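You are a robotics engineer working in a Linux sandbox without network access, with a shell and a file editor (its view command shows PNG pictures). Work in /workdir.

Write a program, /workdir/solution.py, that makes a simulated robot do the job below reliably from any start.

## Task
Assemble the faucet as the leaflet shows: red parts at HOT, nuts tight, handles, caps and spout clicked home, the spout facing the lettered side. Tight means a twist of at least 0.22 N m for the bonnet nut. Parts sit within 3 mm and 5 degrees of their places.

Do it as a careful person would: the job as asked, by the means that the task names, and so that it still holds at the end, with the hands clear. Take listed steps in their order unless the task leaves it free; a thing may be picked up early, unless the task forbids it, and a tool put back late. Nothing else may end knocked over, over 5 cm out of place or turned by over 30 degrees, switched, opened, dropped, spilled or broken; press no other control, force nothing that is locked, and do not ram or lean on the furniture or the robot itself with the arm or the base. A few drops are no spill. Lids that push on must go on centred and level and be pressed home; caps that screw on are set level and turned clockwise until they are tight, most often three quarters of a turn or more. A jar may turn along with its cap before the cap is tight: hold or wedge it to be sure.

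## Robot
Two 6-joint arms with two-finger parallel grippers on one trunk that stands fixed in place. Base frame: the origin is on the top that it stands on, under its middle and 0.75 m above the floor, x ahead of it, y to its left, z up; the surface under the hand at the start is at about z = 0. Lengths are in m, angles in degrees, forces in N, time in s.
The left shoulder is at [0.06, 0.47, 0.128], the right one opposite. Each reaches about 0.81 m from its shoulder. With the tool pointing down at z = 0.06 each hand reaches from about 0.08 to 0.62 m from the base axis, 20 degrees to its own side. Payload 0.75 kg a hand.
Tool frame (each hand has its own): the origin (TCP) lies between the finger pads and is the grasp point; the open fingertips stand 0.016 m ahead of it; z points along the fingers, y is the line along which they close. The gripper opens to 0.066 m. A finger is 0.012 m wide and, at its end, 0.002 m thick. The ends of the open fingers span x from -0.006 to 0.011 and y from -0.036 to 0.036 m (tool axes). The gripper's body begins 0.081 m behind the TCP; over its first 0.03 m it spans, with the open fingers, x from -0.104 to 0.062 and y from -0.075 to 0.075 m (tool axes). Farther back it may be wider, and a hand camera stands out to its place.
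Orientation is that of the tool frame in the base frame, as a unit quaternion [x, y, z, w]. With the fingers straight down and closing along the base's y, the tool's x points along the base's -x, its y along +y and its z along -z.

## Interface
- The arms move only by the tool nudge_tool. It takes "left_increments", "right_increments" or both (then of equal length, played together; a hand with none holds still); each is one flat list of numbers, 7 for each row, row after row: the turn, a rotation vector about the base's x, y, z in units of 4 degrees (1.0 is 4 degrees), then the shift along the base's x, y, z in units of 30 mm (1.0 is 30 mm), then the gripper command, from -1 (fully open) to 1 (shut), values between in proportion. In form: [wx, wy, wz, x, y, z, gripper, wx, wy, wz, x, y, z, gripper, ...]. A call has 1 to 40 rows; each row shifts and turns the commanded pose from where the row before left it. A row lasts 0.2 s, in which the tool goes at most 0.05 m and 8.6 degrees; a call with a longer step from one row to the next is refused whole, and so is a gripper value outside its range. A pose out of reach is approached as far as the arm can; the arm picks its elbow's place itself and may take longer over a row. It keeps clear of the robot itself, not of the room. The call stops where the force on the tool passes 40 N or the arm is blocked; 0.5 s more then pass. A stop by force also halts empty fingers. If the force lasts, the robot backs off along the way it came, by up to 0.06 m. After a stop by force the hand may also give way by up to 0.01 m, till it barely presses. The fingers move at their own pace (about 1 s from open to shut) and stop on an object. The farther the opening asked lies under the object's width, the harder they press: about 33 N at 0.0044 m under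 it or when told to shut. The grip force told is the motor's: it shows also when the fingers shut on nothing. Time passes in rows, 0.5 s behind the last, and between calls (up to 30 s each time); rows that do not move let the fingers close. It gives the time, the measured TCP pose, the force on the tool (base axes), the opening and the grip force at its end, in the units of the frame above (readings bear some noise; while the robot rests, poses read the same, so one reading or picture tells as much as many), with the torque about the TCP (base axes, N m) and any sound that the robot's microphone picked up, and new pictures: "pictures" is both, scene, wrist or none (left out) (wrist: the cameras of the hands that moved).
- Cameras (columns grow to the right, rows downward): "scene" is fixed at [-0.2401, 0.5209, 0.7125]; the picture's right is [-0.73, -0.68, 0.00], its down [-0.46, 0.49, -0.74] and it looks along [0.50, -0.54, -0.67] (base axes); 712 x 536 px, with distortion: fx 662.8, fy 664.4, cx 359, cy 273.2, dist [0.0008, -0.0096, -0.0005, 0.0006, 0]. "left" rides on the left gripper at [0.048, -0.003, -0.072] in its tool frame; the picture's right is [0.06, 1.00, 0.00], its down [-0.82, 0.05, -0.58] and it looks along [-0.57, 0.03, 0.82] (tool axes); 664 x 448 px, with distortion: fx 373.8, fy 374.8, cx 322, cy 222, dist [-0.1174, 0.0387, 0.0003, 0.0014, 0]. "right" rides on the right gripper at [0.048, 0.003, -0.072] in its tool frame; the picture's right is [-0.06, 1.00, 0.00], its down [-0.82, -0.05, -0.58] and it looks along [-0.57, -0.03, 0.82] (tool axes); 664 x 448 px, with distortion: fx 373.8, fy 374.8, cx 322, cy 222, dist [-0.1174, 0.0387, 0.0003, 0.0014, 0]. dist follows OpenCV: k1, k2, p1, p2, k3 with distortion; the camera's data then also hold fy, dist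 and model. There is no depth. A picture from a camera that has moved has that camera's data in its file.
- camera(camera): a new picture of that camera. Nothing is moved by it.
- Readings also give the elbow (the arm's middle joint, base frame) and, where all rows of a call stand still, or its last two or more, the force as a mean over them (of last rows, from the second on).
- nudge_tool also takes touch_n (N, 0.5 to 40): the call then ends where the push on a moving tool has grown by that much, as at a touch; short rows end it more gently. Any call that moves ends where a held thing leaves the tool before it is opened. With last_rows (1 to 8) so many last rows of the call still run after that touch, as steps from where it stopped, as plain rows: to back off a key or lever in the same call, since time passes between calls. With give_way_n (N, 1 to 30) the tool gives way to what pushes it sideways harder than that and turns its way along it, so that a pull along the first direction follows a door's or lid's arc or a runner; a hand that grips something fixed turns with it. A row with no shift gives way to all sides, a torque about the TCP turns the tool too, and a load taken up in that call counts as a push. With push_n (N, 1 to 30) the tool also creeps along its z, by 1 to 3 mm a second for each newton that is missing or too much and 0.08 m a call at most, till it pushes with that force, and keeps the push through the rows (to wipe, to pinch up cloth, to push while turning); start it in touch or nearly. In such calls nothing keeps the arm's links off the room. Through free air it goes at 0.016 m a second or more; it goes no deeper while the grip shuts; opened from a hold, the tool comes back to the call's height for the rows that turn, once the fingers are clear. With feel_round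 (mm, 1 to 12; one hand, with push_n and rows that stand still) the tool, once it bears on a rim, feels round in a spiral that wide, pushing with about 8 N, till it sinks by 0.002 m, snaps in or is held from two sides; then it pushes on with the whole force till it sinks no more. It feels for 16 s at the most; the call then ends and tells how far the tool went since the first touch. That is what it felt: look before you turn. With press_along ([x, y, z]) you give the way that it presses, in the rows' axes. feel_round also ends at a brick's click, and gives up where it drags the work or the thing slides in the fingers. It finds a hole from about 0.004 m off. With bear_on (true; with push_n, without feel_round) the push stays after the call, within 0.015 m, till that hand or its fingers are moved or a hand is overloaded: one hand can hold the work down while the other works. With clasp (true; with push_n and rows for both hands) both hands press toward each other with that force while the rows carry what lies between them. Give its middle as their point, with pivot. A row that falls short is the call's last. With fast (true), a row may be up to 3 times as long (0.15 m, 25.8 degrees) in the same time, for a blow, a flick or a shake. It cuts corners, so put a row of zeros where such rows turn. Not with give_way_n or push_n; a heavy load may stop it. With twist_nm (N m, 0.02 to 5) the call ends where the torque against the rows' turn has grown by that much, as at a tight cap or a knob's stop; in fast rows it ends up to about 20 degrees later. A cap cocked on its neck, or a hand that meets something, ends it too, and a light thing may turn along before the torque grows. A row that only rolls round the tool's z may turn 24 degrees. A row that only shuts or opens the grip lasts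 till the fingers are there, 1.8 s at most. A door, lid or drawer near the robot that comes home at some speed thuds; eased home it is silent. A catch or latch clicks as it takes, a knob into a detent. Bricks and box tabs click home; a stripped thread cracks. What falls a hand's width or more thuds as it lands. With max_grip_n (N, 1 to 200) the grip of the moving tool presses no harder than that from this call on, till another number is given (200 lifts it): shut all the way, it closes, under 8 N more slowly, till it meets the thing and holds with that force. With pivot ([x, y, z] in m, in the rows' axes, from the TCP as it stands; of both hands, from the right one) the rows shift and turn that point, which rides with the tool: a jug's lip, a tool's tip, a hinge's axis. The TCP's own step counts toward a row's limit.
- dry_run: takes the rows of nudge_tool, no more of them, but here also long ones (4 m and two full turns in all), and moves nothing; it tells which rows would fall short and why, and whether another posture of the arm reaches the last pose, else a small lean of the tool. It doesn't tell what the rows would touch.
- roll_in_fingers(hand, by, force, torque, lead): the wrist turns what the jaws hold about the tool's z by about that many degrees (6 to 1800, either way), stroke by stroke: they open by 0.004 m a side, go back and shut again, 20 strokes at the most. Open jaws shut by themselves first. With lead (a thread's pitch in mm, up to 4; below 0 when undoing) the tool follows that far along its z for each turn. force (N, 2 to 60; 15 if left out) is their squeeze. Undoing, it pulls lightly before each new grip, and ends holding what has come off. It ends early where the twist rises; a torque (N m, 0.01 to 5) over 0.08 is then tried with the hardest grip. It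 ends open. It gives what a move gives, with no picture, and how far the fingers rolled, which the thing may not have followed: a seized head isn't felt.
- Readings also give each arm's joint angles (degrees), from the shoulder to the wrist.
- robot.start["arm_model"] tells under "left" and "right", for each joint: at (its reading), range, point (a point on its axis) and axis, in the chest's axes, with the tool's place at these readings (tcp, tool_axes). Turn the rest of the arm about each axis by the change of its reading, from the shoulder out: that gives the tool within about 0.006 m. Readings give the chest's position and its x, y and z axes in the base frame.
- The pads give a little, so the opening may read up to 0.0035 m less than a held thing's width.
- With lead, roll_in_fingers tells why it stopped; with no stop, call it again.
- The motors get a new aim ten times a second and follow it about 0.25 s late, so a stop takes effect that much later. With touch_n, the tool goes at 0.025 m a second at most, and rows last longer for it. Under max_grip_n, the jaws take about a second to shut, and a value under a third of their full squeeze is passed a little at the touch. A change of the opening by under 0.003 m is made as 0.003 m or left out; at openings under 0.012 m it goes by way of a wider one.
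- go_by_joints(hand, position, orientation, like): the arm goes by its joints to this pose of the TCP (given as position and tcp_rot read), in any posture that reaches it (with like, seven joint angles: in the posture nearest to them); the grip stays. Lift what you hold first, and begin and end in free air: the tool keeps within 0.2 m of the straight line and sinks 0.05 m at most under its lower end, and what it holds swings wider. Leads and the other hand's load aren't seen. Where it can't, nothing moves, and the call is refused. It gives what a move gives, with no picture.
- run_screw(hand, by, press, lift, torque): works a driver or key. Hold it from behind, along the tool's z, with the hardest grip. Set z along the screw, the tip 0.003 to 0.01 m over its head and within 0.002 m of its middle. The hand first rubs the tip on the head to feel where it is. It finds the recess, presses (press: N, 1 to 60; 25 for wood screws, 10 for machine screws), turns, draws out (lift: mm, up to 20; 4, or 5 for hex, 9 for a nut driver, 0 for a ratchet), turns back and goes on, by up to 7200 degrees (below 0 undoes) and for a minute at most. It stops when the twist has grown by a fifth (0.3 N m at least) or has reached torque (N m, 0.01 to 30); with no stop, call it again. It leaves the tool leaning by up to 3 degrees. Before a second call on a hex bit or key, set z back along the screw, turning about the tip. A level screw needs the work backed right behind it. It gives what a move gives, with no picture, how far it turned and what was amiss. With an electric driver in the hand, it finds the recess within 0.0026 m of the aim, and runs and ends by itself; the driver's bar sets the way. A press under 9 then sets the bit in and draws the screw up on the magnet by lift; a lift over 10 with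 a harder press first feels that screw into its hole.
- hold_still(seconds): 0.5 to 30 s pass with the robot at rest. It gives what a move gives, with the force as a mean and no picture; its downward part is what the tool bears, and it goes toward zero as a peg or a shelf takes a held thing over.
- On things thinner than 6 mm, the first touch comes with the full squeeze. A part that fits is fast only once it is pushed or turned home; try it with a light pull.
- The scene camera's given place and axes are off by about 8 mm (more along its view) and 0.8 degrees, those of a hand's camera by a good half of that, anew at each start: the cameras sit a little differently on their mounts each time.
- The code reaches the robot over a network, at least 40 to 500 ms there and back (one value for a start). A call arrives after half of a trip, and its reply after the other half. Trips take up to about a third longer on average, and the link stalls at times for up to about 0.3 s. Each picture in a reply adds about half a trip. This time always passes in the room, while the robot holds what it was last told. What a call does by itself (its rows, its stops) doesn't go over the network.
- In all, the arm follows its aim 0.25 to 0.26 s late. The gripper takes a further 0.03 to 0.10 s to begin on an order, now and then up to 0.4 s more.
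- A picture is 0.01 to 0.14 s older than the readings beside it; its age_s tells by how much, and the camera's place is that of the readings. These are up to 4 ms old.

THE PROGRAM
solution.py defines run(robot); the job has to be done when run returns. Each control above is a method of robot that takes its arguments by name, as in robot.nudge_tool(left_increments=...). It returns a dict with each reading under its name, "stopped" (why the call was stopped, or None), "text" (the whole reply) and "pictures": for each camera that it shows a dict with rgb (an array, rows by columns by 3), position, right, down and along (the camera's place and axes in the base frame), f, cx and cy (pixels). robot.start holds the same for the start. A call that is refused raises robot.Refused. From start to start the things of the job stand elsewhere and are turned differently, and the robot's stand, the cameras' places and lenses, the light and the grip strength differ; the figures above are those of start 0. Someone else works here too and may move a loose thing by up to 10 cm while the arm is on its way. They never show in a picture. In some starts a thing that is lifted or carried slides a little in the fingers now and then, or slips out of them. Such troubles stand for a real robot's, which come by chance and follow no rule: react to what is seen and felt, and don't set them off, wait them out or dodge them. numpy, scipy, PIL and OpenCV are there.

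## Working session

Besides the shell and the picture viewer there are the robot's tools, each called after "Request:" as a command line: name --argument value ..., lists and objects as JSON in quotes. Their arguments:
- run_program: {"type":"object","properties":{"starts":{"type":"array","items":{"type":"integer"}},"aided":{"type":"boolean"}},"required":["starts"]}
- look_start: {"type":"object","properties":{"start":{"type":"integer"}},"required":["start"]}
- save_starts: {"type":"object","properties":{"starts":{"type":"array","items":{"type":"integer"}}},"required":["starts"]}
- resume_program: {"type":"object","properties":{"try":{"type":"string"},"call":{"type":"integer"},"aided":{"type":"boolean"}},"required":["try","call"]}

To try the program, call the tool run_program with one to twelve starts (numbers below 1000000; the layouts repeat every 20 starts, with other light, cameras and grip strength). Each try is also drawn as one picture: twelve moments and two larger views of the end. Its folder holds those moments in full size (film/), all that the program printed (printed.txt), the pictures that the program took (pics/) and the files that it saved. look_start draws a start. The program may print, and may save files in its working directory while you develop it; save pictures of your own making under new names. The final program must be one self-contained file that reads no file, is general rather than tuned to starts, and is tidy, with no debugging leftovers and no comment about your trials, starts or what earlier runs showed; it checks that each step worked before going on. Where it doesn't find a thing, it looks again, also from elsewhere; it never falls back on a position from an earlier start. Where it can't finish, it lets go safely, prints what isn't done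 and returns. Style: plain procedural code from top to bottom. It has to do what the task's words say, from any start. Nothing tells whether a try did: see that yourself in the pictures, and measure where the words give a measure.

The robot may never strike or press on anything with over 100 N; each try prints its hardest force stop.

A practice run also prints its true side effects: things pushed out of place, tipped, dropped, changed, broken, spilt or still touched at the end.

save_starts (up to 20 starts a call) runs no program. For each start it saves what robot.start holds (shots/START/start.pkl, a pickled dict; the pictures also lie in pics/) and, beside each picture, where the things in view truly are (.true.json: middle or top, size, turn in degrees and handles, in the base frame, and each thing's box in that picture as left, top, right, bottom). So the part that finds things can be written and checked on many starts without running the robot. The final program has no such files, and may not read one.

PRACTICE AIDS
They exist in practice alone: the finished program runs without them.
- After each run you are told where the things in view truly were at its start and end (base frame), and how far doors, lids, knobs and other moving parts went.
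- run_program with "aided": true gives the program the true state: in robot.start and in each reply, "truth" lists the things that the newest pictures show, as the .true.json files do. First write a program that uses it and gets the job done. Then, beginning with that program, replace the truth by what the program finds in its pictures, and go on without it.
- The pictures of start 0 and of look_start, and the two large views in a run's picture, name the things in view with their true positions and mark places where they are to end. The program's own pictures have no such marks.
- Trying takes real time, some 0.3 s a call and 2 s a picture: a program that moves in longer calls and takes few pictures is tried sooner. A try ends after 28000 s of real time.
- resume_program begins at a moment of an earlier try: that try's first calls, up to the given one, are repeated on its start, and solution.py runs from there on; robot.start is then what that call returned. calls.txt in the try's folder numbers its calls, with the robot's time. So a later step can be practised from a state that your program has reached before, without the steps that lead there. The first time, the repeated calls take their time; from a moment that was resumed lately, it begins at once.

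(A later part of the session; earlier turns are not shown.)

```bash
cd /workdir; cat src/60_find.py
```

```text
# ---------------------------------------------------------------- finding things on the table

BOARD = np.array([0.13, 0.12, 0.004])  # half sizes of a parts board
HOLDER = np.array([0.0895, 0.072, 0.0])  # where the spout stands on the trim board
MIDDLE = {"valve": 18, "nut": 8, "bell": 17, "sleeve": 12, "handle": 13, "cap": 6, "spout": 26}  # mm up each part's axis
# the score of a true fit, and the least share of a part's edges that has to show from near by
USUAL = {"valve": 0.57, "nut": 0.68, "bell": 0.42, "sleeve": 0.45, "handle": 0.38, "cap": 0.72, "spout": 0.35}
SURE = {"valve": 0.35, "nut": 0.4, "bell": 0.35, "sleeve": 0.35, "handle": 0.3, "cap": 0.4, "spout": 0.3}
KIT = ([(kind, colour) for kind in ("valve", "cap") for colour in ("red", "blue")]
       + 2 * [("nut", None), ("bell", None), ("handle", None)] + [("sleeve", None), ("spout", None)])
TOPPLED = 153  # the tilt of a handle that rests upside down on two knobs
FLAT = np.array([-0.015, 1.0, -0.065])  # the way up, in its own frame, of a spout that lies on its side
BALANCE = np.array([0.03, 0.0, 0.1])  # about where the spout balances
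COMPASS = [(np.cos(a), np.sin(a)) for a in np.arange(16) * np.pi / 8]
LEAFLET = (0.21, 0.277, 17.0)  # half width, length up its face, lean


def square_grid(reach, step):
    ticks = np.arange(-reach, reach + step / 2, step)
    return np.array([[x, y, 0.0] for x in ticks for y in ticks])


def cubic_grid(reach, step):
    return np.concatenate([square_grid(reach, step) + z * UP for z in np.arange(-reach, reach + step / 2, step)])


def scan(views, outline, poses, offsets, gap):
    """Slide an outline, in each of its poses, over the views; gives (score, pose) pairs, the best first."""
    results = []
    for T in poses:
        total, count, size = np.zeros(len(offsets)), np.zeros(len(offsets)), 1
        for view in views:
            edges = carried(T, outline(apply(inverse(T), view.camera[:3, 3])))
            pixels, step = project(view, edges[:, None, :3] + offsets), gap * edge_pixels(view, edges)[1][:, None]
            across, along = (sample(view.lab, pixels + d) - sample(view.lab, pixels - d) for d in (step, step[..., ::-1] * [-1, 1]))
            colour, seen, size = edges[:, None, 9:], in_sight(view, pixels), len(edges)
            strength = np.where(colour.any(2), (across * colour).sum(2), np.linalg.norm(across, axis=2))
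            total += (np.clip((strength - np.linalg.norm(along, axis=2)) / 8, 0, 1) * seen).sum(0)
            count += seen.sum(0)
        score = total / (count + 0.3 * size)
        results.append((score.max(), shifted(T, offsets[score.argmax()])))
    return sorted(results, key=lambda result: -result[0])


def find_outline(views, edges, guess, reach):
    """The pose of a large thing that stands within reach of the guess, and how well it fits."""
    for turn, reach, step, gap in ((24, reach, 0.008, 5), (4, 0.012, 0.002, 2)):
        poses = [guess @ pose([0, 0, 0], spin(UP, yaw)) for yaw in np.linspace(-turn, turn, 13)]
        score, guess = scan(views, lambda eye: edges, poses, square_grid(reach, step), gap)[0]
    return score, guess


def find_scenery(views):
    """Place the two boards, the spout's holder and the leaflet; whether the views show them."""
    x, y, z = BOARD
    corners = np.array([[x, y, 2 * z], [-x, y, 2 * z], [-x, -y, 2 * z], [x, -y, 2 * z]])
    rim = np.concatenate([line_edge(a, b, 12, unit((a + b) * [1, 1, 0]), (0, 0, 0.7))
                          for a, b in zip(corners, np.roll(corners, -1, 0))])
    boards = [find_outline([view for view in views if view.hand == hand], rim,
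                           S.body @ pose([0.02, 0.3 * SIDE[hand], 0]), 0.1) for hand in HANDS]
    half, length, lean = LEAFLET
    face = pose([0, 0, 0], spin([0, 1, 0], lean))
    rim = [line_edge((0, -half, 0), (0, half, 0), 24, (0, 0, -1), (-0.4, 0, 0.6))]
    rim += [line_edge((0, side * half, 0), (0, side * half, 0.15), 12, (0, side, 0), (-0.4, 0, 0.6)) for side in (1, -1)]
    leaflet = find_outline(views, carried(face, np.concatenate(rim)), S.body @ pose([0.2, 0.02, 0]), 0.14)
    if min(score for score, _ in boards + [leaflet]) < 0.35:
        return False
    S.boards = np.array([solid(T @ pose(z * UP), BOARD) for _, T in boards])
    S.holder = boards[1][1] @ pose(HOLDER)
    S.scenery = [solid(S.holder @ pose(0.015 * UP), [0.023, 0.023, 0.015]),
                 solid(leaflet[1] @ face @ pose([0.145, 0, length / 2]), [0.15, half + 0.003, length / 2 + 0.02])]
    return True


def oddness(view):
    """How far each pixel stands out from its surroundings: as red, as blue, in any way, and as brass."""
    packed = np.clip(view.lab * [2, 1, 1] + [0, 128, 128], 0, 255).astype(np.uint8)
    around = (cv2.medianBlur(packed, 81) - np.float32([0, 128, 128])) / np.float32([2, 1, 1])
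    a, b = view.lab[..., 1], view.lab[..., 2]
    maps = np.dstack([(a - 0.5 * np.abs(b) - 10) / 12, (-b - 6) / 10, (np.linalg.norm(view.lab - around, axis=2) - 6) / 14,
                      np.minimum(b - around[..., 2] - 6, (b - a) / (view.lab[..., 0] + 16) * 60 - 25) / 10])
    return cv2.GaussianBlur(np.clip(maps, 0, 1).astype(np.float32), (0, 0), 2.0)


def sight_gap(view, point, solids):
    """How near the line of sight to a point comes to the solids."""
    return gaps(solids, np.c_[np.linspace(point, view.camera[:3, 3], 40)[3:], np.zeros(37)]).min()


def open_views(views, point, solids):
    """The views in which a point shows with nothing large in front of it, the nearest first."""
    views = [view for view in views
             if in_sight(view, project(view, point + square_grid(0.008, 0.016))).all() and sight_gap(view, point, solids) > 0]
    views.sort(key=lambda view: np.linalg.norm(view.camera[:3, 3] - point))
    return [view for view in views if view.hand == views[0].hand][:4]


def table_points():
    """A grid of points at which a part's middle may be, on the table or on the body."""
    x, y = np.mgrid[0.02:0.66:0.004, -0.68:0.68:0.004]
    across, along, _ = np.abs(apply(inverse(S.body), np.dstack([x, y, 0 * x]))).transpose(2, 0, 1)
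    return np.dstack([x, y, 0.018 + ((across < BLOCK[0]) & (along < BLOCK[1])) * np.where(across < 0.03, PLATE, BLOCK[2])])


def peaks(level, points, blur):
    """The points of the grid at which a level has its peaks, the highest first."""
    level = 0.98 * cv2.GaussianBlur(level, (0, 0), blur) + 0.02 * cv2.GaussianBlur(level, (0, 0), 4 * blur)
    tops = (level == cv2.dilate(level, np.ones((11, 11)))) & (level > 0.12)
    return list(points[tops][np.argsort(-level[tops])][:30])


def odd_places(views):
    """Unexplained places that stand out in the views, each with its colour and the views that show it, the strongest first."""
    points, solids = table_points(), obstacles(without=[part for part in S.parts if part.boss is None])
    total, count = np.zeros(points.shape), np.zeros(points.shape[:2])
    for view in views:
        pixels = project(view, points)
        distance = np.linalg.norm(points - view.camera[:3, 3], axis=2)
        ahead = (points - view.camera[:3, 3]) @ view.camera[:3, 2] > 0.6 * distance
        weight = in_sight(view, pixels) * ahead * (0.35 / np.maximum(distance, 0.3)) ** 4
        view.odd = oddness(view)
        total += sample(view.odd, pixels)[..., :3] * weight[..., None]
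        count += weight
    free = gaps(obstacles(), np.c_[points.reshape(-1, 3), np.zeros(count.size)]).reshape(count.shape) > 0.004
    free &= np.hypot(points[..., 0] - S.arm["left"].points[1, 0], np.abs(points[..., 1]) - S.arm["left"].points[1, 1]) < 0.68
    places = [(colour, point, open_views(views, point, solids))
              for k, (colour, blur) in enumerate((("red", 1.2), ("blue", 1.2), (None, 3.0)))
              for point in peaks(total[..., k] / (count + 0.2) * free, points, blur)]
    return [place for place in places if place[2]]


def changed_places():
    """Places at which the fixed camera sees a change since the present step began, the plainest first."""
    view, points = scene_view(), table_points()
    change = np.clip((np.linalg.norm(view.lab - S.before.lab, axis=2) - 5) / 12, 0, 1)
    pixels, arms = project(view, points), np.array(arm_solids("left") + arm_solids("right"))
    shot("change", SimpleNamespace(lab=np.dstack([change * 70 + 0.3 * view.lab[..., 0], view.lab[..., 1:]])))  #dev
    return [point for point in peaks(sample(change, pixels) * in_sight(view, pixels), points, 1.5)
            if sight_gap(view, point, arms) > 0.02]


def hull_points(kind, T):
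    return np.concatenate([apply(T @ piece.pose, [[r * c, r * s, z] for r, z in piece.rz for c, s in COMPASS])
                           for piece in S.shapes[kind]])


def lowest(kind, T):
    return hull_points(kind, T)[:, 2].min()


def board_gap(points):
    """Level distance of points from the nearest board, below zero over one."""
    return gaps(S.boards * ([1] * 14 + [99, 1]), np.c_[points, np.zeros(len(points))])


def grounded(part):
    """The part's pose, with a small gap to the table or a board put down to the camera."""
    points = hull_points(part.kind, part.pose)
    gap = (points[:, 2] - 2 * BOARD[2] * (board_gap(points) < -0.002)).min()
    return shifted(part.pose, -gap * UP) if gap < 0.009 else part.pose


def attitudes(kind, upright):
    """The ways in which a part may rest: upright, or else leaning, lying and upside down."""
    rolls = [spin(UP, yaw) for yaw in (range(15, 91, 15 if upright else 30) if kind == "handle" else [0])]
    tilts = [(0, 1)] if upright else [(20, 8), (40, 12), (90, 18), (TOPPLED, 12) if kind == "handle" else (160, 8), (180, 1)]
    return [spin(UP, yaw) @ spin([0, 1, 0], tilt) @ roll
            for tilt, count in tilts for yaw in np.arange(count) * 360 / count for roll in rolls]


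def middle(part):
    return apply(part.pose, MIDDLE[part.kind] * MM * UP)


def overlap(view, part):
    """How much the part's place stands out and how plain its surroundings are, from 0 to 1."""
    edges = part_edges(part.kind, part.colour, apply(inverse(part.pose), view.camera[:3, 3]))
    if part.colour:
        edges = edges[(edges[:, 9:] == TINT[part.colour]).all(1)]
    hull = [cv2.convexHull(np.clip(project(view, apply(part.pose, edges[:, :3])), -2000, 2000).astype(np.int32))]
    inside = cv2.fillPoly(np.zeros_like(view.covered), hull, 1)
    around = cv2.polylines(inside.copy(), hull, True, 1, 30) - inside
    odd, free = view.odd[..., ("red", "blue", None).index(part.colour)], view.covered == 0
    inner, outer = ((odd * mask)[free].sum() / (mask[free].sum() + 1.0) for mask in (inside, around))
    return np.sqrt(inner) * (1 - outer)


def resting(kind, point, upright):
    """Poses in which a part rests on the table with its middle over the point."""
    poses = [pose(point - R[:, 2] * MIDDLE[kind] * MM, R) for R in attitudes(kind, upright)]
    return [shifted(T, (point[2] - 0.014 - lowest(kind, T)) * UP) for T in poses]


def shows_bore(nut, views):
    """Whether the upper face of a standing nut is broken by its wide bore, as it is when upside down."""
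    face = max(apply(nut.pose, np.outer([0, 16], MM * UP)), key=lambda point: point[2])
    ring = np.array(COMPASS) * MM @ nut.pose[:3, :2].T
    steps = [sample(view.lab, project(view, face + 16.3 * ring)) - sample(view.lab, project(view, face + 12.5 * ring))
             for view in views]
    return np.median(np.linalg.norm(steps, axis=2), axis=1).mean() > 9.5


def best_fit(kind, colour, poses, views, reaches):
    """The best of the fits from these poses; standing level and the right way up count as more likely."""
    fits = []
    for T in poses:
        part = new_part(kind, T, colour)
        part.share = fit_part(part, views, reaches, [0.01, 0.01, 0.004, 0.25, 0.25, 0.25])
        fits.append(part)
        axis = part.pose[:3, 2]
        if abs(axis[2]) > 0.75 and kind != "spout":
            centre, R = middle(part), swing(axis, np.sign(axis[2]) * UP) @ part.pose[:3, :3]
            level = new_part(kind, pose(centre - R[:, 2] * MIDDLE[kind] * MM, R), colour)
            level.share = fit_part(level, views, reaches[-3:], [0.01, 0.01, 0.004, 1e-3, 1e-3, 0.25])
            level.evidence += (0.35 if kind == "cap" and axis[2] < 0 else 0.12) * abs(level.evidence)
            fits.append(level)
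        if abs(part.pose[2, 1]) > 0.93 and kind == "spout":
            R = swing(part.pose[:3, :3] @ (FLAT * [1, np.sign(part.pose[2, 1]), 1]), UP) @ part.pose[:3, :3]
            flat = pose(apply(part.pose, BALANCE) - R @ BALANCE, R)
            level = new_part(kind, shifted(flat, (BOARD[2] - lowest(kind, flat)) * UP))
            level.share = fit_part(level, views, reaches, [0.01, 0.01, 0.003, 0.015, 0.015, 0.25], BALANCE)
            level.evidence += 0.2 * abs(level.evidence)
            fits.append(level)
    for part in fits:
        if kind == "nut" and abs(part.pose[2, 2]) > 0.75 and shows_bore(part, views) != (part.pose[2, 2] < 0):
            part.evidence -= 0.4 * abs(part.evidence) + 20
    return max(fits, key=lambda part: part.evidence * (0.7 if part.pose[2, 2] < -0.5 and kind == "sleeve" else 1))


def leading(ranked, count):
    """Of the ranked poses, the best few of each sort: upright, lying and upside down."""
    return [T for sort in (1, 0, -1) for T in [T for _, T in ranked if round(T[2, 2]) == sort][:count]]


def polished(part, views, reaches):
    """The best fit that is found by tilting this one about its middle, and by turning it over."""
    for _ in range(3):
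        flips = [pose(middle(part), spin(part.pose[:3, 0], flip)) @ pose(-middle(part)) @ part.pose for flip in (0, 180)]
        poses = [twist(np.r_[middle(part), tilt]) @ pose(-middle(part)) @ T for T in flips for tilt in cubic_grid(0.3, 0.3)]
        ranked = scan(views, lambda eye: part_edges(part.kind, part.colour, eye)[::2], poses, cubic_grid(0.006, 0.003), 5)
        other = best_fit(part.kind, part.colour, leading(ranked, 4), views, reaches)
        if other.evidence < part.evidence + 0.1 * abs(part.evidence) + 2:
            break
        part = other
    return part


def try_part(kind, colour, poses, views, reach):
    """The best fit of this kind of part within reach of any of the poses, with its score."""
    ranked = scan(views, lambda eye: part_edges(kind, colour, eye)[::2], poses, square_grid(reach, 0.003), 2)
    starts = leading(ranked, 4 if kind == "spout" else 2) + [T for _, T in ranked if abs(T[2, 2]) > 0.99][:2 * (len(poses) > 12)]
    part = best_fit(kind, colour, starts, views, (6, 4, 3, 3, 2))
    part.score = part.share * min(part.tried / 70, 1) * np.mean([overlap(view, part) for view in views]) / USUAL[kind]
    part.score *= 0.7 ** sum(other.kind == kind and np.linalg.norm(middle(other) - middle(part)) < 0.02
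                             and angle(other.pose[:3, 2], part.pose[:3, 2]) < 35 for other in S.phantoms)
    return part


def likelihood(part):
    """A fit's score, lowered where a part would seldom be found that way."""
    astray = board_gap([middle(part)])[0] > 0.03
    return part.score * (0.85 if astray else 1) * (0.85 if part.pose[2, 2] < 0.9 else 1)


def taken(point):
    """Whether a known part is at this point."""
    return any(gaps(np.array(part_solids(part)), np.array([[*point, 0.0]]))[0] < 0.006 for part in S.parts)


def missing():
    """Kind and colour of each part whose place is not known."""
    kit = list(KIT)
    for part in S.parts:
        kit.remove((part.kind, part.colour))
    return kit


def fits_at(places, ways):
    """Fits of the missing parts to the places, upright or not as the ways say, the likeliest first."""
    fits = []
    for colour, point, seen in [place for place in places if not taken(place[1])]:
        for kind in sorted({kind for kind, own in missing() if own == colour} - {"spout"}):
            poses = [T for upright in ways for T in resting(kind, point, upright)]
            fits.append(try_part(kind, colour, poses, seen, 0.027 if kind == "bell" else 0.015))
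    return sorted(fits, key=likelihood, reverse=True)


def standing_spout(views):
    """The fit of the spout in its holder, if it is missing and these views show that place."""
    views = [view for view in views if view.hand == "right" and in_sight(view, project(view, S.holder[:3, 3] + 0.04 * UP))]
    poses = [S.holder @ pose(0.009 * UP, spin(UP, yaw) @ spin([0, 1, 0], 2)) for yaw in range(0, 360, 6)]
    return [try_part("spout", None, poses, views[-8:], 0.003)] if views and ("spout", None) in missing() else []


def rocked(spout):
    """Poses of a lying spout tilted every way about its middle: at the same height, and touching the table."""
    centre = apply(spout.pose, BALANCE)
    poses = [twist(np.r_[centre, tilt]) @ pose(-centre) @ spout.pose for tilt in square_grid(0.39, 0.13)]
    return poses + [shifted(T, (0.005 - lowest("spout", T)) * UP) for T in poses]


def fallen_spout(views, point):
    """The fit of a spout that lies with its brass shank near the point: first the shank is placed, then the stem, then the arc."""
    points = np.array([square_grid(0.036, 0.003) + [*point[:2], z] for z in np.arange(0.01, 0.09, 0.005)])
    level = sum(sample(cv2.GaussianBlur(view.odd[..., 3], (0, 0), 5), project(view, points)) for view in views)
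    shanks = points[np.arange(len(points)), level.argmax(1)][level.max(1) >= 0.8 * level.max()]
    stem = np.concatenate([line_edge((0, y, 0.035), (0, y, 0.135), 16, (0, np.sign(y), 0), ANY) for y in (-0.008, 0.008)])
    poses = [pose([0, 0, 0], spin(UP, yaw) @ spin([0, 1, 0], tilt)) @ pose(-0.01 * UP)
             for yaw in range(0, 360, 3) for tilt in range(62, 119, 7)]
    stems = scan(views, lambda eye: stem, poses, np.concatenate([shanks + step for step in square_grid(0.004, 0.004)]), 3)
    other = next(T for _, T in stems if angle(T[:3, 2], stems[0][1][:3, 2]) > 25)
    poses = [T @ pose([0, 0, 0], spin(UP, roll)) for T in (stems[0][1], other) for roll in range(0, 360, 10)]
    part = try_part("spout", None, poses, views, 0.009)
    for reach in (0.012, 0.009, 0.006):
        if 0.3 < part.score < 0.85:
            part = max(part, try_part("spout", None, rocked(part), views, reach), key=lambda fit: fit.evidence)
    return part


def spout_fits(views):
    """Fits of the spout, if it is missing: in its holder, and wherever unexplained brass shows."""
    points, fits = table_points(), standing_spout(views)
    explained = [rod(mouth - 0.02 * UP, mouth + 0.01 * UP, 0.02) for mouth in apply(S.body, list(BOSS.values()))]
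    explained += S.scenery[1:] + [one for part in S.parts for one in part_solids(part)]
    for view in views if ("spout", None) in missing() else []:
        pixels = project(view, points)
        for point in peaks(sample(view.odd, pixels)[..., 3] * in_sight(view, pixels), points, 1.5)[:3]:
            if sight_gap(view, point, np.array(explained)) > 0.004:
                seen = sorted(views, key=lambda other: (other.hand != view.hand, np.linalg.norm(other.camera[:3, 3] - point)))
                fits.append(fallen_spout(seen[:3], point))
                explained += part_solids(fits[-1])[:2]
    return fits


def adopt(fits, least):
    """Add the fits that score well enough to the known parts."""
    for part in sorted(fits, key=likelihood, reverse=True):
        if part.score > least and (part.kind, part.colour) in missing() and not taken(middle(part)):
            S.parts.append(part)


def find_parts(views):
    """Find the parts as they are laid out beside the body: first the coloured ones, then those that stand, then the rest."""
    places, fits = [place for place in odd_places(views) if place[1][2] < BLOCK[2]], standing_spout(views)
    for colours, ways, least in ((("red", "blue"), (True, False), 0.6), ((None,), (True,), 0.65), ((None,), (False,), 0.55)):
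        fits += fits_at([place for place in places if place[0] in colours and not taken(place[1])][:20], ways)
        adopt(fits, least)
```

```bash
cd /workdir; cat src/70_grasp.py
```

```text
# ---------------------------------------------------------------- taking parts and putting them down

def backed(T, distance):
    """Tool pose T drawn back along the fingers."""
    return T @ pose(-distance * UP)


def tool_yaw(T):
    return heading(np.cross(T[:3, 1], UP))


def other_hand(hand):
    return HANDS[1 - HANDS.index(hand)]


def name_of(part):
    return " ".join(filter(None, (part.colour, part.kind)))


def forget(part, doubted=False):
    """Strike a part from the known ones, so that it is looked for again; a doubted pose counts for less from then on."""
    S.parts = [other for other in S.parts if other is not part]
    S.phantoms += [part] * doubted
    S.last_seen = middle(part)


def untwisted(T, model):
    """T turned about its own axis as the model is."""
    return pose(T[:3, 3], swing(model[:3, 2], T[:3, 2]) @ model[:3, :3])


def alike(kind, T, model):
    """Of the poses in which the part looks as it does at T, the one turned most like the model."""
    if kind in ("handle", "spout"):
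        return max(T @ turns(kind), key=lambda other: other[:3, 0] @ model[:3, 0])
    return untwisted(T, model)


def refit(part, views):
    """Correct a loose part's pose from fresh views, or strike it from the known ones if it is not there."""
    poses = [part.pose, grounded(part)]
    if part.kind == "spout" or abs(part.pose[2, 2]) < 0.7:
        poses += [pose(middle(part), spin(UP, yaw)) @ pose(-middle(part)) @ part.pose for yaw in (-12, -8, -4, 4, 8, 12)]
    if part.kind == "spout" and part.pose[2, 2] < 0.7:
        poses += rocked(part)
    if part.kind != "spout" and (part.strayed or part.kind == "cap"):
        point = middle(part) * [1, 1, 0] + (lowest(part.kind, part.pose) + 0.014) * UP
        poses += resting(part.kind, point, True) + resting(part.kind, point, False)[0 if part.strayed else -1:]
    ranked = scan(views, lambda eye: part_edges(part.kind, part.colour, eye), poses, square_grid(0.012, 0.002), 4)
    found = best_fit(part.kind, part.colour, leading(ranked, 3), views, (14, 9, 6, 4, 3, 3))
    if part.kind == "handle" and part.strayed:
        found = polished(found, views, (14, 9, 6, 4, 3, 3))
    latest = fit_part(found, views[-1:], (5, 3, 3), [3 * MM, 3 * MM, 1 * MM, 1e-3, 1e-3, 0.03 if part.kind == "handle" else 1e-3])
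    say("refit", name_of(part), round(found.share, 2), round(latest, 2), dpose(part.pose, found.pose), "tilt", round(angle(found.pose[:3, 2], UP)), pose_truth(found))  #dev
    for view in views: shot("refit", view, [outline(view, part.kind, part.colour, found.pose)])  #dev
    if found.share < SURE[part.kind] or latest < 0.6 * SURE[part.kind]:
        forget(part, doubted=True)
        raise Trouble("the %s is not where it was" % name_of(part))
    part.pose = alike(part.kind, found.pose, part.pose)
    if part.kind == "spout":
        part.pose = shifted(part.pose, max(-0.003 - lowest("spout", part.pose), 0) * UP)


def spans(hand, kind):
    """Whether the shut fingers stand as far apart as this kind of part is wide; a valve has two widths."""
    return -5 < S.arm[hand].width / MM - HOLD[kind][1] < (8 if kind == "valve" else 5)


def collar_swing(view, T):
    """How the held spout has swung from T about the y axis; its collar alone shows that."""
    def collar(eye):
        edges = part_edges("spout", None, eye)
        return edges[edges[:, 2] < 0.0315]

    swings = [pose([0, 0, 0], spin([0, 1, 0], tilt)) for tilt in sorted(range(-30, 31), key=abs)]
    scores = [scan([view], collar, [one @ T], np.outer([-1.5, 0, 1.5], [0, MM, 0]), 2)[0][0] for one in swings]
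    return swings[np.argmax(scores) if max(scores) > max(scores[:5]) + 0.08 else 0]


def firm_fit(view, held, T):
    """The fit of a held part that sits about at T, with the pinch as the origin."""
    T = collar_swing(view, T) @ T if held.kind == "spout" else T
    fit = new_part(held.kind, T, held.colour)
    fit.start = T
    fit.share = fit_part(fit, [view], (12, 8, 5, 3, 3), [2 * MM, 0.3 * MM, 0.7 * MM, 0.02, 0.03, 0.05], inverse(T)[:3, 3])
    return fit


def see_held(hand, view):
    """Measure how the held part sits in the fingers; it may have slid down the pads or swung between them."""
    arm = S.arm[hand]
    kind, colour = arm.held.kind, arm.held.colour
    plumb = pose(PINCH, swing(UP, -view.tool[2, :3] * [1, 0, 1]))
    inner, before = SimpleNamespace(**vars(view)), inverse(plumb) @ arm.first_grip
    inner.camera = inverse(plumb) @ camera_mount(hand)
    firm = firm_fit(inner, arm.held, before)
    if kind == "spout" and firm.share < 0.5 and inverse(before)[2, 3] < 0.11:  # its stem can slide a long way
        slid = max((firm_fit(inner, arm.held, before @ pose(-slide * MM * UP)) for slide in range(9, 40, 3)),
                   key=lambda fit: fit.evidence)
        say("slid?", round(firm.share, 2), round(firm.evidence), round(slid.share, 2), round(slid.evidence), (inverse(slid.start)[:3, 3] - inverse(before)[:3, 3]).round(3))  #dev
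        firm = slid if slid.share > 0.5 and slid.evidence > firm.evidence + 15 else firm
    before, hinge = firm.start, inverse(firm.start)[:3, 3]
    firm.evidence += 0.2 * abs(firm.evidence) + 6
    poses = [pose([0, 0, slide * MM], spin([0, 1, 0], tilt)) @ before
             for slide in (-3, 0, 3, 6, 9) for tilt in (-36, -24, -12, -6, 0, 6, 12, 24, 36)]
    fits = [firm]
    for _, T in scan([inner], lambda eye: part_edges(kind, colour, eye), poses,
                     np.outer(np.arange(-2, 3), [1.2 * MM, 0, 0]), 4)[:4]:
        fit = new_part(kind, T, colour)
        fit.share = fit_part(fit, [inner], (12, 8, 5, 3, 3), [1.2 * MM, 0.3 * MM, 3 * MM, 0.02, 0.15, 0.1], hinge)
        ahead, _, down, _, swung, _ = np.abs(difference(before @ pose(hinge), fit.pose @ pose(hinge)))
        fit.evidence -= 1.5 * (ahead / MM) ** 2 + down / MM + 11 * swung
        fits.append(fit)
    best = max(fits, key=lambda fit: fit.evidence)
    say("held", round(best.share, 2), "firm" if best is firm else "LOOSE", dpose(before @ pose(hinge), best.pose @ pose(hinge)), [round(f.evidence) for f in fits], ft(hand), held_truth(hand, plumb @ best.pose))  #dev
    shot("held", view, [outline(view, kind, colour, view.tool @ plumb @ best.pose)])  #dev
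    if not spans(hand, kind) or best.share < 0.6 * SURE[kind]:
        raise Trouble("the %s does not sit right in the fingers" % name_of(arm.held))
    arm.grip, arm.first_grip = plumb @ best.pose, plumb @ (before if best is firm else best.pose)


def approach(part, move, leeway):
    """Bring the open hand before the part and see it from there; whether the planned grasp still suits."""
    hand, T = move.hand, grounded(part) @ move.grasp
    S.attempt = [(hand, T)]
    park(other_hand(hand))
    S.arm[hand].opening = opening_for(part.kind)
    views = [look_at(hand, apply(T, PINCH), tool_yaw(T), 0.2 + 0.08 * (part.kind == "spout"), turns=(70, -70, 45, -45, 100, -100))]
    travel(hand, backed(T, standoff(part.kind)))
    refit(part, [view for view in views if view is not None] + [look(hand)])
    change = difference(T, part.pose @ move.grasp)
    free = np.isfinite(grasp_costs(hand, part, grounded(part), grounded(part) @ move.grasp))
    return free and np.linalg.norm(change[:3]) < 0.01 * leeway and np.linalg.norm(change[3:]) < np.radians(8) * leeway


def close_on(part, move):
    """Bring the fingers round the part and shut them on it."""
    hand, T = move.hand, part.pose @ move.grasp
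    glide(hand, backed(T, 0.025))
    settle(hand, backed(T, 0.025), 1.5 * MM, 4 * MM)
    glide(hand, backed(T, 0.002), 0.008)
    settle(hand, T, 1 * MM, 1 * MM, tries=6)
    say("at grasp", err(hand, T), ft(hand))  #dev
    if np.linalg.norm(tool_pose(hand)[:3, 3] - T[:3, 3]) > 0.004:
        raise Trouble("the fingers do not get round the %s" % name_of(part))
    set_fingers(hand, 0)
    say("shut", err(hand, T), ft(hand))  #dev
    if not spans(hand, part.kind):
        set_fingers(hand, opening_for(part.kind))
        forget(part, doubted=True)
        raise Trouble("the fingers missed the %s" % name_of(part))


def take(part, move):
    """Take hold of the part, lift it and see how it sits."""
    hand, arm = move.hand, S.arm[move.hand]
    close_on(part, move)
    grip = inverse(tool_pose(hand)) @ part.pose
    R = swing(grip[:3, 2], grip[:3, 2] * [1, 0, 1]) @ grip[:3, :3]
    centre = apply(move.grasp, PINCH)
    arm.grip = arm.first_grip = pose(apply(grip, centre) * [1, 0, 1] - R @ centre, R)
    arm.held, part.hand, part.boss = part, hand, None
    glide(hand, shifted(part.pose @ move.grasp, standoff(part.kind) * UP))
    see_held(hand, look(hand))


def draw_back(hand):
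    """Draw the hand a little way off: an empty one along its fingers, a laden one upward."""
    T = tool_pose(hand)
    goals = [backed(T, 0.045), shifted(T, 0.045 * UP), backed(T, 0.025), shifted(T, 0.025 * UP)]
    for goal in goals if S.arm[hand].held is None else goals[1::2]:
        if posture(hand, goal) is not None:
            glide(hand, goal)
            return


def let_go(hand):
    """Open the fingers where they are and draw them back."""
    arm = S.arm[hand]
    part, arm.held = arm.held, None
    part.pose = tool_pose(hand) @ arm.grip
    relax(hand, [0.0 if part.clicked else 0.6])
    hooks = part.kind == "handle" and part.pose[2, 2] < 0.9  # a tilted handle's knobs would catch on half open fingers
    set_fingers(hand, OPEN if hooks else max(opening_for(part.kind), min(OPEN, arm.width + 0.012)))
    part.hand = None
    draw_back(hand)


def best_turn(hand, places, tipped=False):
    """Of these places and the poses that look like them, tipped if that may be, the one in which the arm best leaves its part."""
    arm, options = S.arm[hand], []
    hull = np.insert(hull_points(arm.held.kind, arm.grip), 3, 1, axis=1)
    for T in places:
        tilts, costs = np.array(tippings(arm.held, T) if tipped else [(0, 0)]).T
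        rocks = np.array([pose(PINCH, spin([0, 1, 0], tilt)) @ pose(-PINCH) for tilt in tilts])
        tools = (T @ turns(arm.held.kind) @ inverse(arm.grip))[:, None] @ rocks
        tools[..., 2, 3] += lowest(arm.held.kind, T) - (tools[..., 2, :] @ hull.T).min(2)
        costs = grasp_costs(hand, arm.held, T, tools) + costs
        options.append((costs.min(), tools[np.unravel_index(costs.argmin(), costs.shape)]))
    cost, tool = min(options, key=lambda option: option[0])
    if not np.isfinite(cost):
        raise Trouble("the %s arm cannot place the %s as it holds it" % (hand, name_of(arm.held)))
    S.attempt = [(hand, tool)]
    return tool @ arm.grip


def set_down(hand, place, margin):
    """Lower the held part onto the table from this far above its place, and let go."""
    arm = S.arm[hand]
    T = place @ inverse(arm.grip)
    travel(hand, shifted(T, standoff(arm.held.kind) * UP))
    glide(hand, shifted(T, margin * UP))
    settle(hand, shifted(T, margin * UP), 2 * MM, 3 * MM)
    glide(hand, shifted(T, -0.01 * UP), 0.003, contact=True, touch_n=4)
    say("down", err(hand, T), ft(hand))  #dev
    let_go(hand)


def put_down(hand, place):
    """Carry the held part to a place on the table and set it down there."""
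    arm = S.arm[hand]
    part = arm.held
    travel(hand, shifted(best_turn(hand, [place], True) @ inverse(arm.grip), standoff(part.kind) * UP))
    see_held(hand, look(hand))
    set_down(hand, best_turn(hand, [place], True), 0.011)
    part.pose = place


def rake(part):
    """Draw a part that no hand can take into the open with the shut fingertips."""
    stroke = plan_rake(part)
    if stroke is None:
        return
    hand, T, way = stroke
    say("RAKE", name_of(part), hand, (apply(T, TIP) * 1e3).round(), round(angle(T[:3, 2], -UP)), way.round(3))  #dev
    S.attempt = [(hand, T)]
    park(other_hand(hand))
    travel(hand, shifted(T, 0.055 * UP))
    set_fingers(hand, 0)
    settle(hand, shifted(T, 0.045 * UP), 1.5 * MM, 4 * MM)
    glide(hand, T, 0.003, contact=True, touch_n=5)
    say("raking", err(hand, T), ft(hand))  #dev
    T = shifted(T, way + max(tool_pose(hand)[2, 3] - T[2, 3] - 0.005, 0) * UP)
    glide(hand, T, 0.004, contact=True, touch_n=14)
    say("raked", err(hand, T), ft(hand))  #dev
    glide(hand, shifted(tool_pose(hand), 0.055 * UP))
```

```bash
cd /workdir; cat solution_flip.py; cat tmp/scen.txt; cat solution_dev.py; cat build.sh
```

```text
import sys; sys.path.insert(0,'/workdir')
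from devrun import *
SCEN=[l.split() for l in open('/workdir/tmp/scen.txt')]
LIMIT=650
def claim():
    for k in range(len(SCEN)):
        try: os.close(os.open(f'/tmp/claim_{k}',os.O_CREAT|os.O_EXCL)); return SCEN[k]
        except FileExistsError: pass
    return SCEN[0]
class Limited(Logged):
    def rec(s,name,kw,r):
        Logged.rec(s,name,kw,r)
        if s.n>LIMIT: raise RuntimeError('call limit')
def col(kind): return 'red' if kind in('valve','cap') else None
def pick(kind,places_of):
    best=None
    for part in P.loose(kind,col(kind)):
        tools=grasps(kind); T=grounded(part); places=places_of(part)
        for hand in HANDS:
            first=grasp_costs(hand,part,T,T@tools)
            if not np.isfinite(first.min()): continue
            rows=np.isfinite(first.min(1))
            for Q,extra in places:
                last=grasp_costs(hand,part,Q,Q@tools[rows]); total=first[rows].min(1)+last.min(1)+extra; row=total.argmin()
                if best is None or total[row]<best[0]:
                    g=tools[rows][row,first[rows][row].argmin()]
                    best=(total[row],part,hand,g,Q@tools[rows][row,last[row].argmin()]@inverse(g))
    return best
def carry(kind,best):
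    if best is None or not np.isfinite(best[0]): raise Hopeless('no topple')
    c,part,hand,g,Q=best; say('TOPPLE',kind,hand,round(float(c),1),round(angle(Q[:3,2],UP)),(Q[:3,3]*1e3).round())
    move=SimpleNamespace(part=part,hand=hand,grasp=g,stop=None)
    approach(part,move,1.0); take(part,move); set_down(hand,Q,0.015); return part
def topple(kind,tilt):
    locate(kind,col(kind),'hot')
    tilts=[(tilt,0)]+[(t,(180-t)/4) for t in (165,155,140,130,120) if tilt==180]
    part=carry(kind,pick(kind,lambda part:[(Q,e) for t,e in tilts for Q in laid(part,[spin([1,0,0],t)@spin(UP,45)])[::1 if tilt<170 else 3]]))
    forget(part)
def shove(kind,side):
    locate(kind,col(kind),'hot')
    R=spin([1,0,0],90) if kind=='valve' else np.eye(3)
    out={'near':[-1,0,0],'far':[1,0,0]}[side]; out=np.array(out,float); r=STACKS[kind][0][0]*MM
    def places(part):
        res=[]; solids=obstacles(without=[part])
        for y in (-0.09,-0.05,0.05,0.09):
          for gap in (0.02,0.035,0.05):
            for yaw in ((0,180) if kind=='valve' else (0,)):
                Q=S.body@pose(out*(0.055+r+gap)+[0,y,0],spin(UP,yaw))@pose(-R[:,2]*MIDDLE[kind]*MM,R); Q=shifted(Q,-lowest(kind,Q)*UP)
                if gaps(solids,moved_balls(Q,part_balls(kind))).min()>0.003 and board_gap([Q[:3,3]])[0]>0.03: res.append((Q,gap*100))
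        return res
    part=carry(kind,pick(kind,places))
    part.strayed=True
    hand='left' if part.pose[1,3]>0 else 'right'
    refit(part,look_round(middle(part)))
    c=middle(part); gap=abs(apply(inverse(S.body),c)[0])-0.055-r; u=-S.body[:3,:3]@out; way=u*(gap+0.005)
    foot=np.array([*c[:2],0.006])
    leans=[facing(yaw,pitch)@spin([1,0,0],roll) for yaw in range(0,360,30) for pitch in (-30,-15,0,15,30) for roll in (-30,-15,0,15,30)]
    tools=np.array([pose(foot-(r+0.006)*u,R)@pose(-TIP) for R in leans]); opts=[]
    for hand in HANDS:
        costs=grasp_costs(hand,part,part.pose,tools,True)+grasp_costs(hand,part,shifted(part.pose,way),pose(way)@tools,True)+3*np.abs(tools[:,:3,0]@u)
        opts.append((costs.min(),hand,tools[costs.argmin()],way))
    o=min(opts,key=lambda o:o[0]); say('SHOVE',round(o[0],1),round(gap*1e3))
    if np.isfinite(o[0]):
        P.plan_rake=lambda part:o[1:]
        try: rake(part)
        finally: P.plan_rake=plan_rake
    forget(part)
def flatten():
    hand,place=fetch('spout',None,'middle'); lay_flat(hand); say('FLAT',S.arm[hand].held is None)
def job(kind,*steps):
    begin(S.robot); insist(first_look); say('SCENARIO',kind,steps)
    note_table()
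    if kind=='spout':
        if steps[0]=='f': say('R',insist(flatten)); note_table()
        say('R',insist(mount,'spout',None,'middle'))
    else:
        twins=[p for p in S.parts if (p.kind,p.colour)==(kind,col(kind))]
        others=twins[1:]
        P.loose=lambda k,c:[p for p in S.parts if (p.kind,p.colour,p.boss)==(k,c,None) and not any(p is o for o in others)]
        for step in steps:
            say('R',step,insist(shove,kind,step) if step in('near','far') else insist(topple,kind,int(step)))
        def bring():
            hand,place=fetch(kind,col(kind),'middle' if kind=='sleeve' else 'hot'); say('FETCHED',held_truth(hand,S.arm[hand].grip)); put_away(hand)
        say('R',insist(bring))
    insist(clear_away); say('END')
def run(robot):
    S.robot=Limited(robot); guarded(job,*claim())
valve near
valve far
cap near
nut far
bell near
handle far
nut 90 180
bell 90 180
sleeve 90 180
handle 100
handle 100
spout f
import sys; sys.path.insert(0,'/workdir')
from devrun import *
def run(robot):
    guarded(P.run,Logged(robot))
#!/bin/bash
cd /workdir; cat src/[0-9]*.py > prog.py
if [ "$1" = final ]; then grep -v '#dev$' prog.py > solution.py; fi
```

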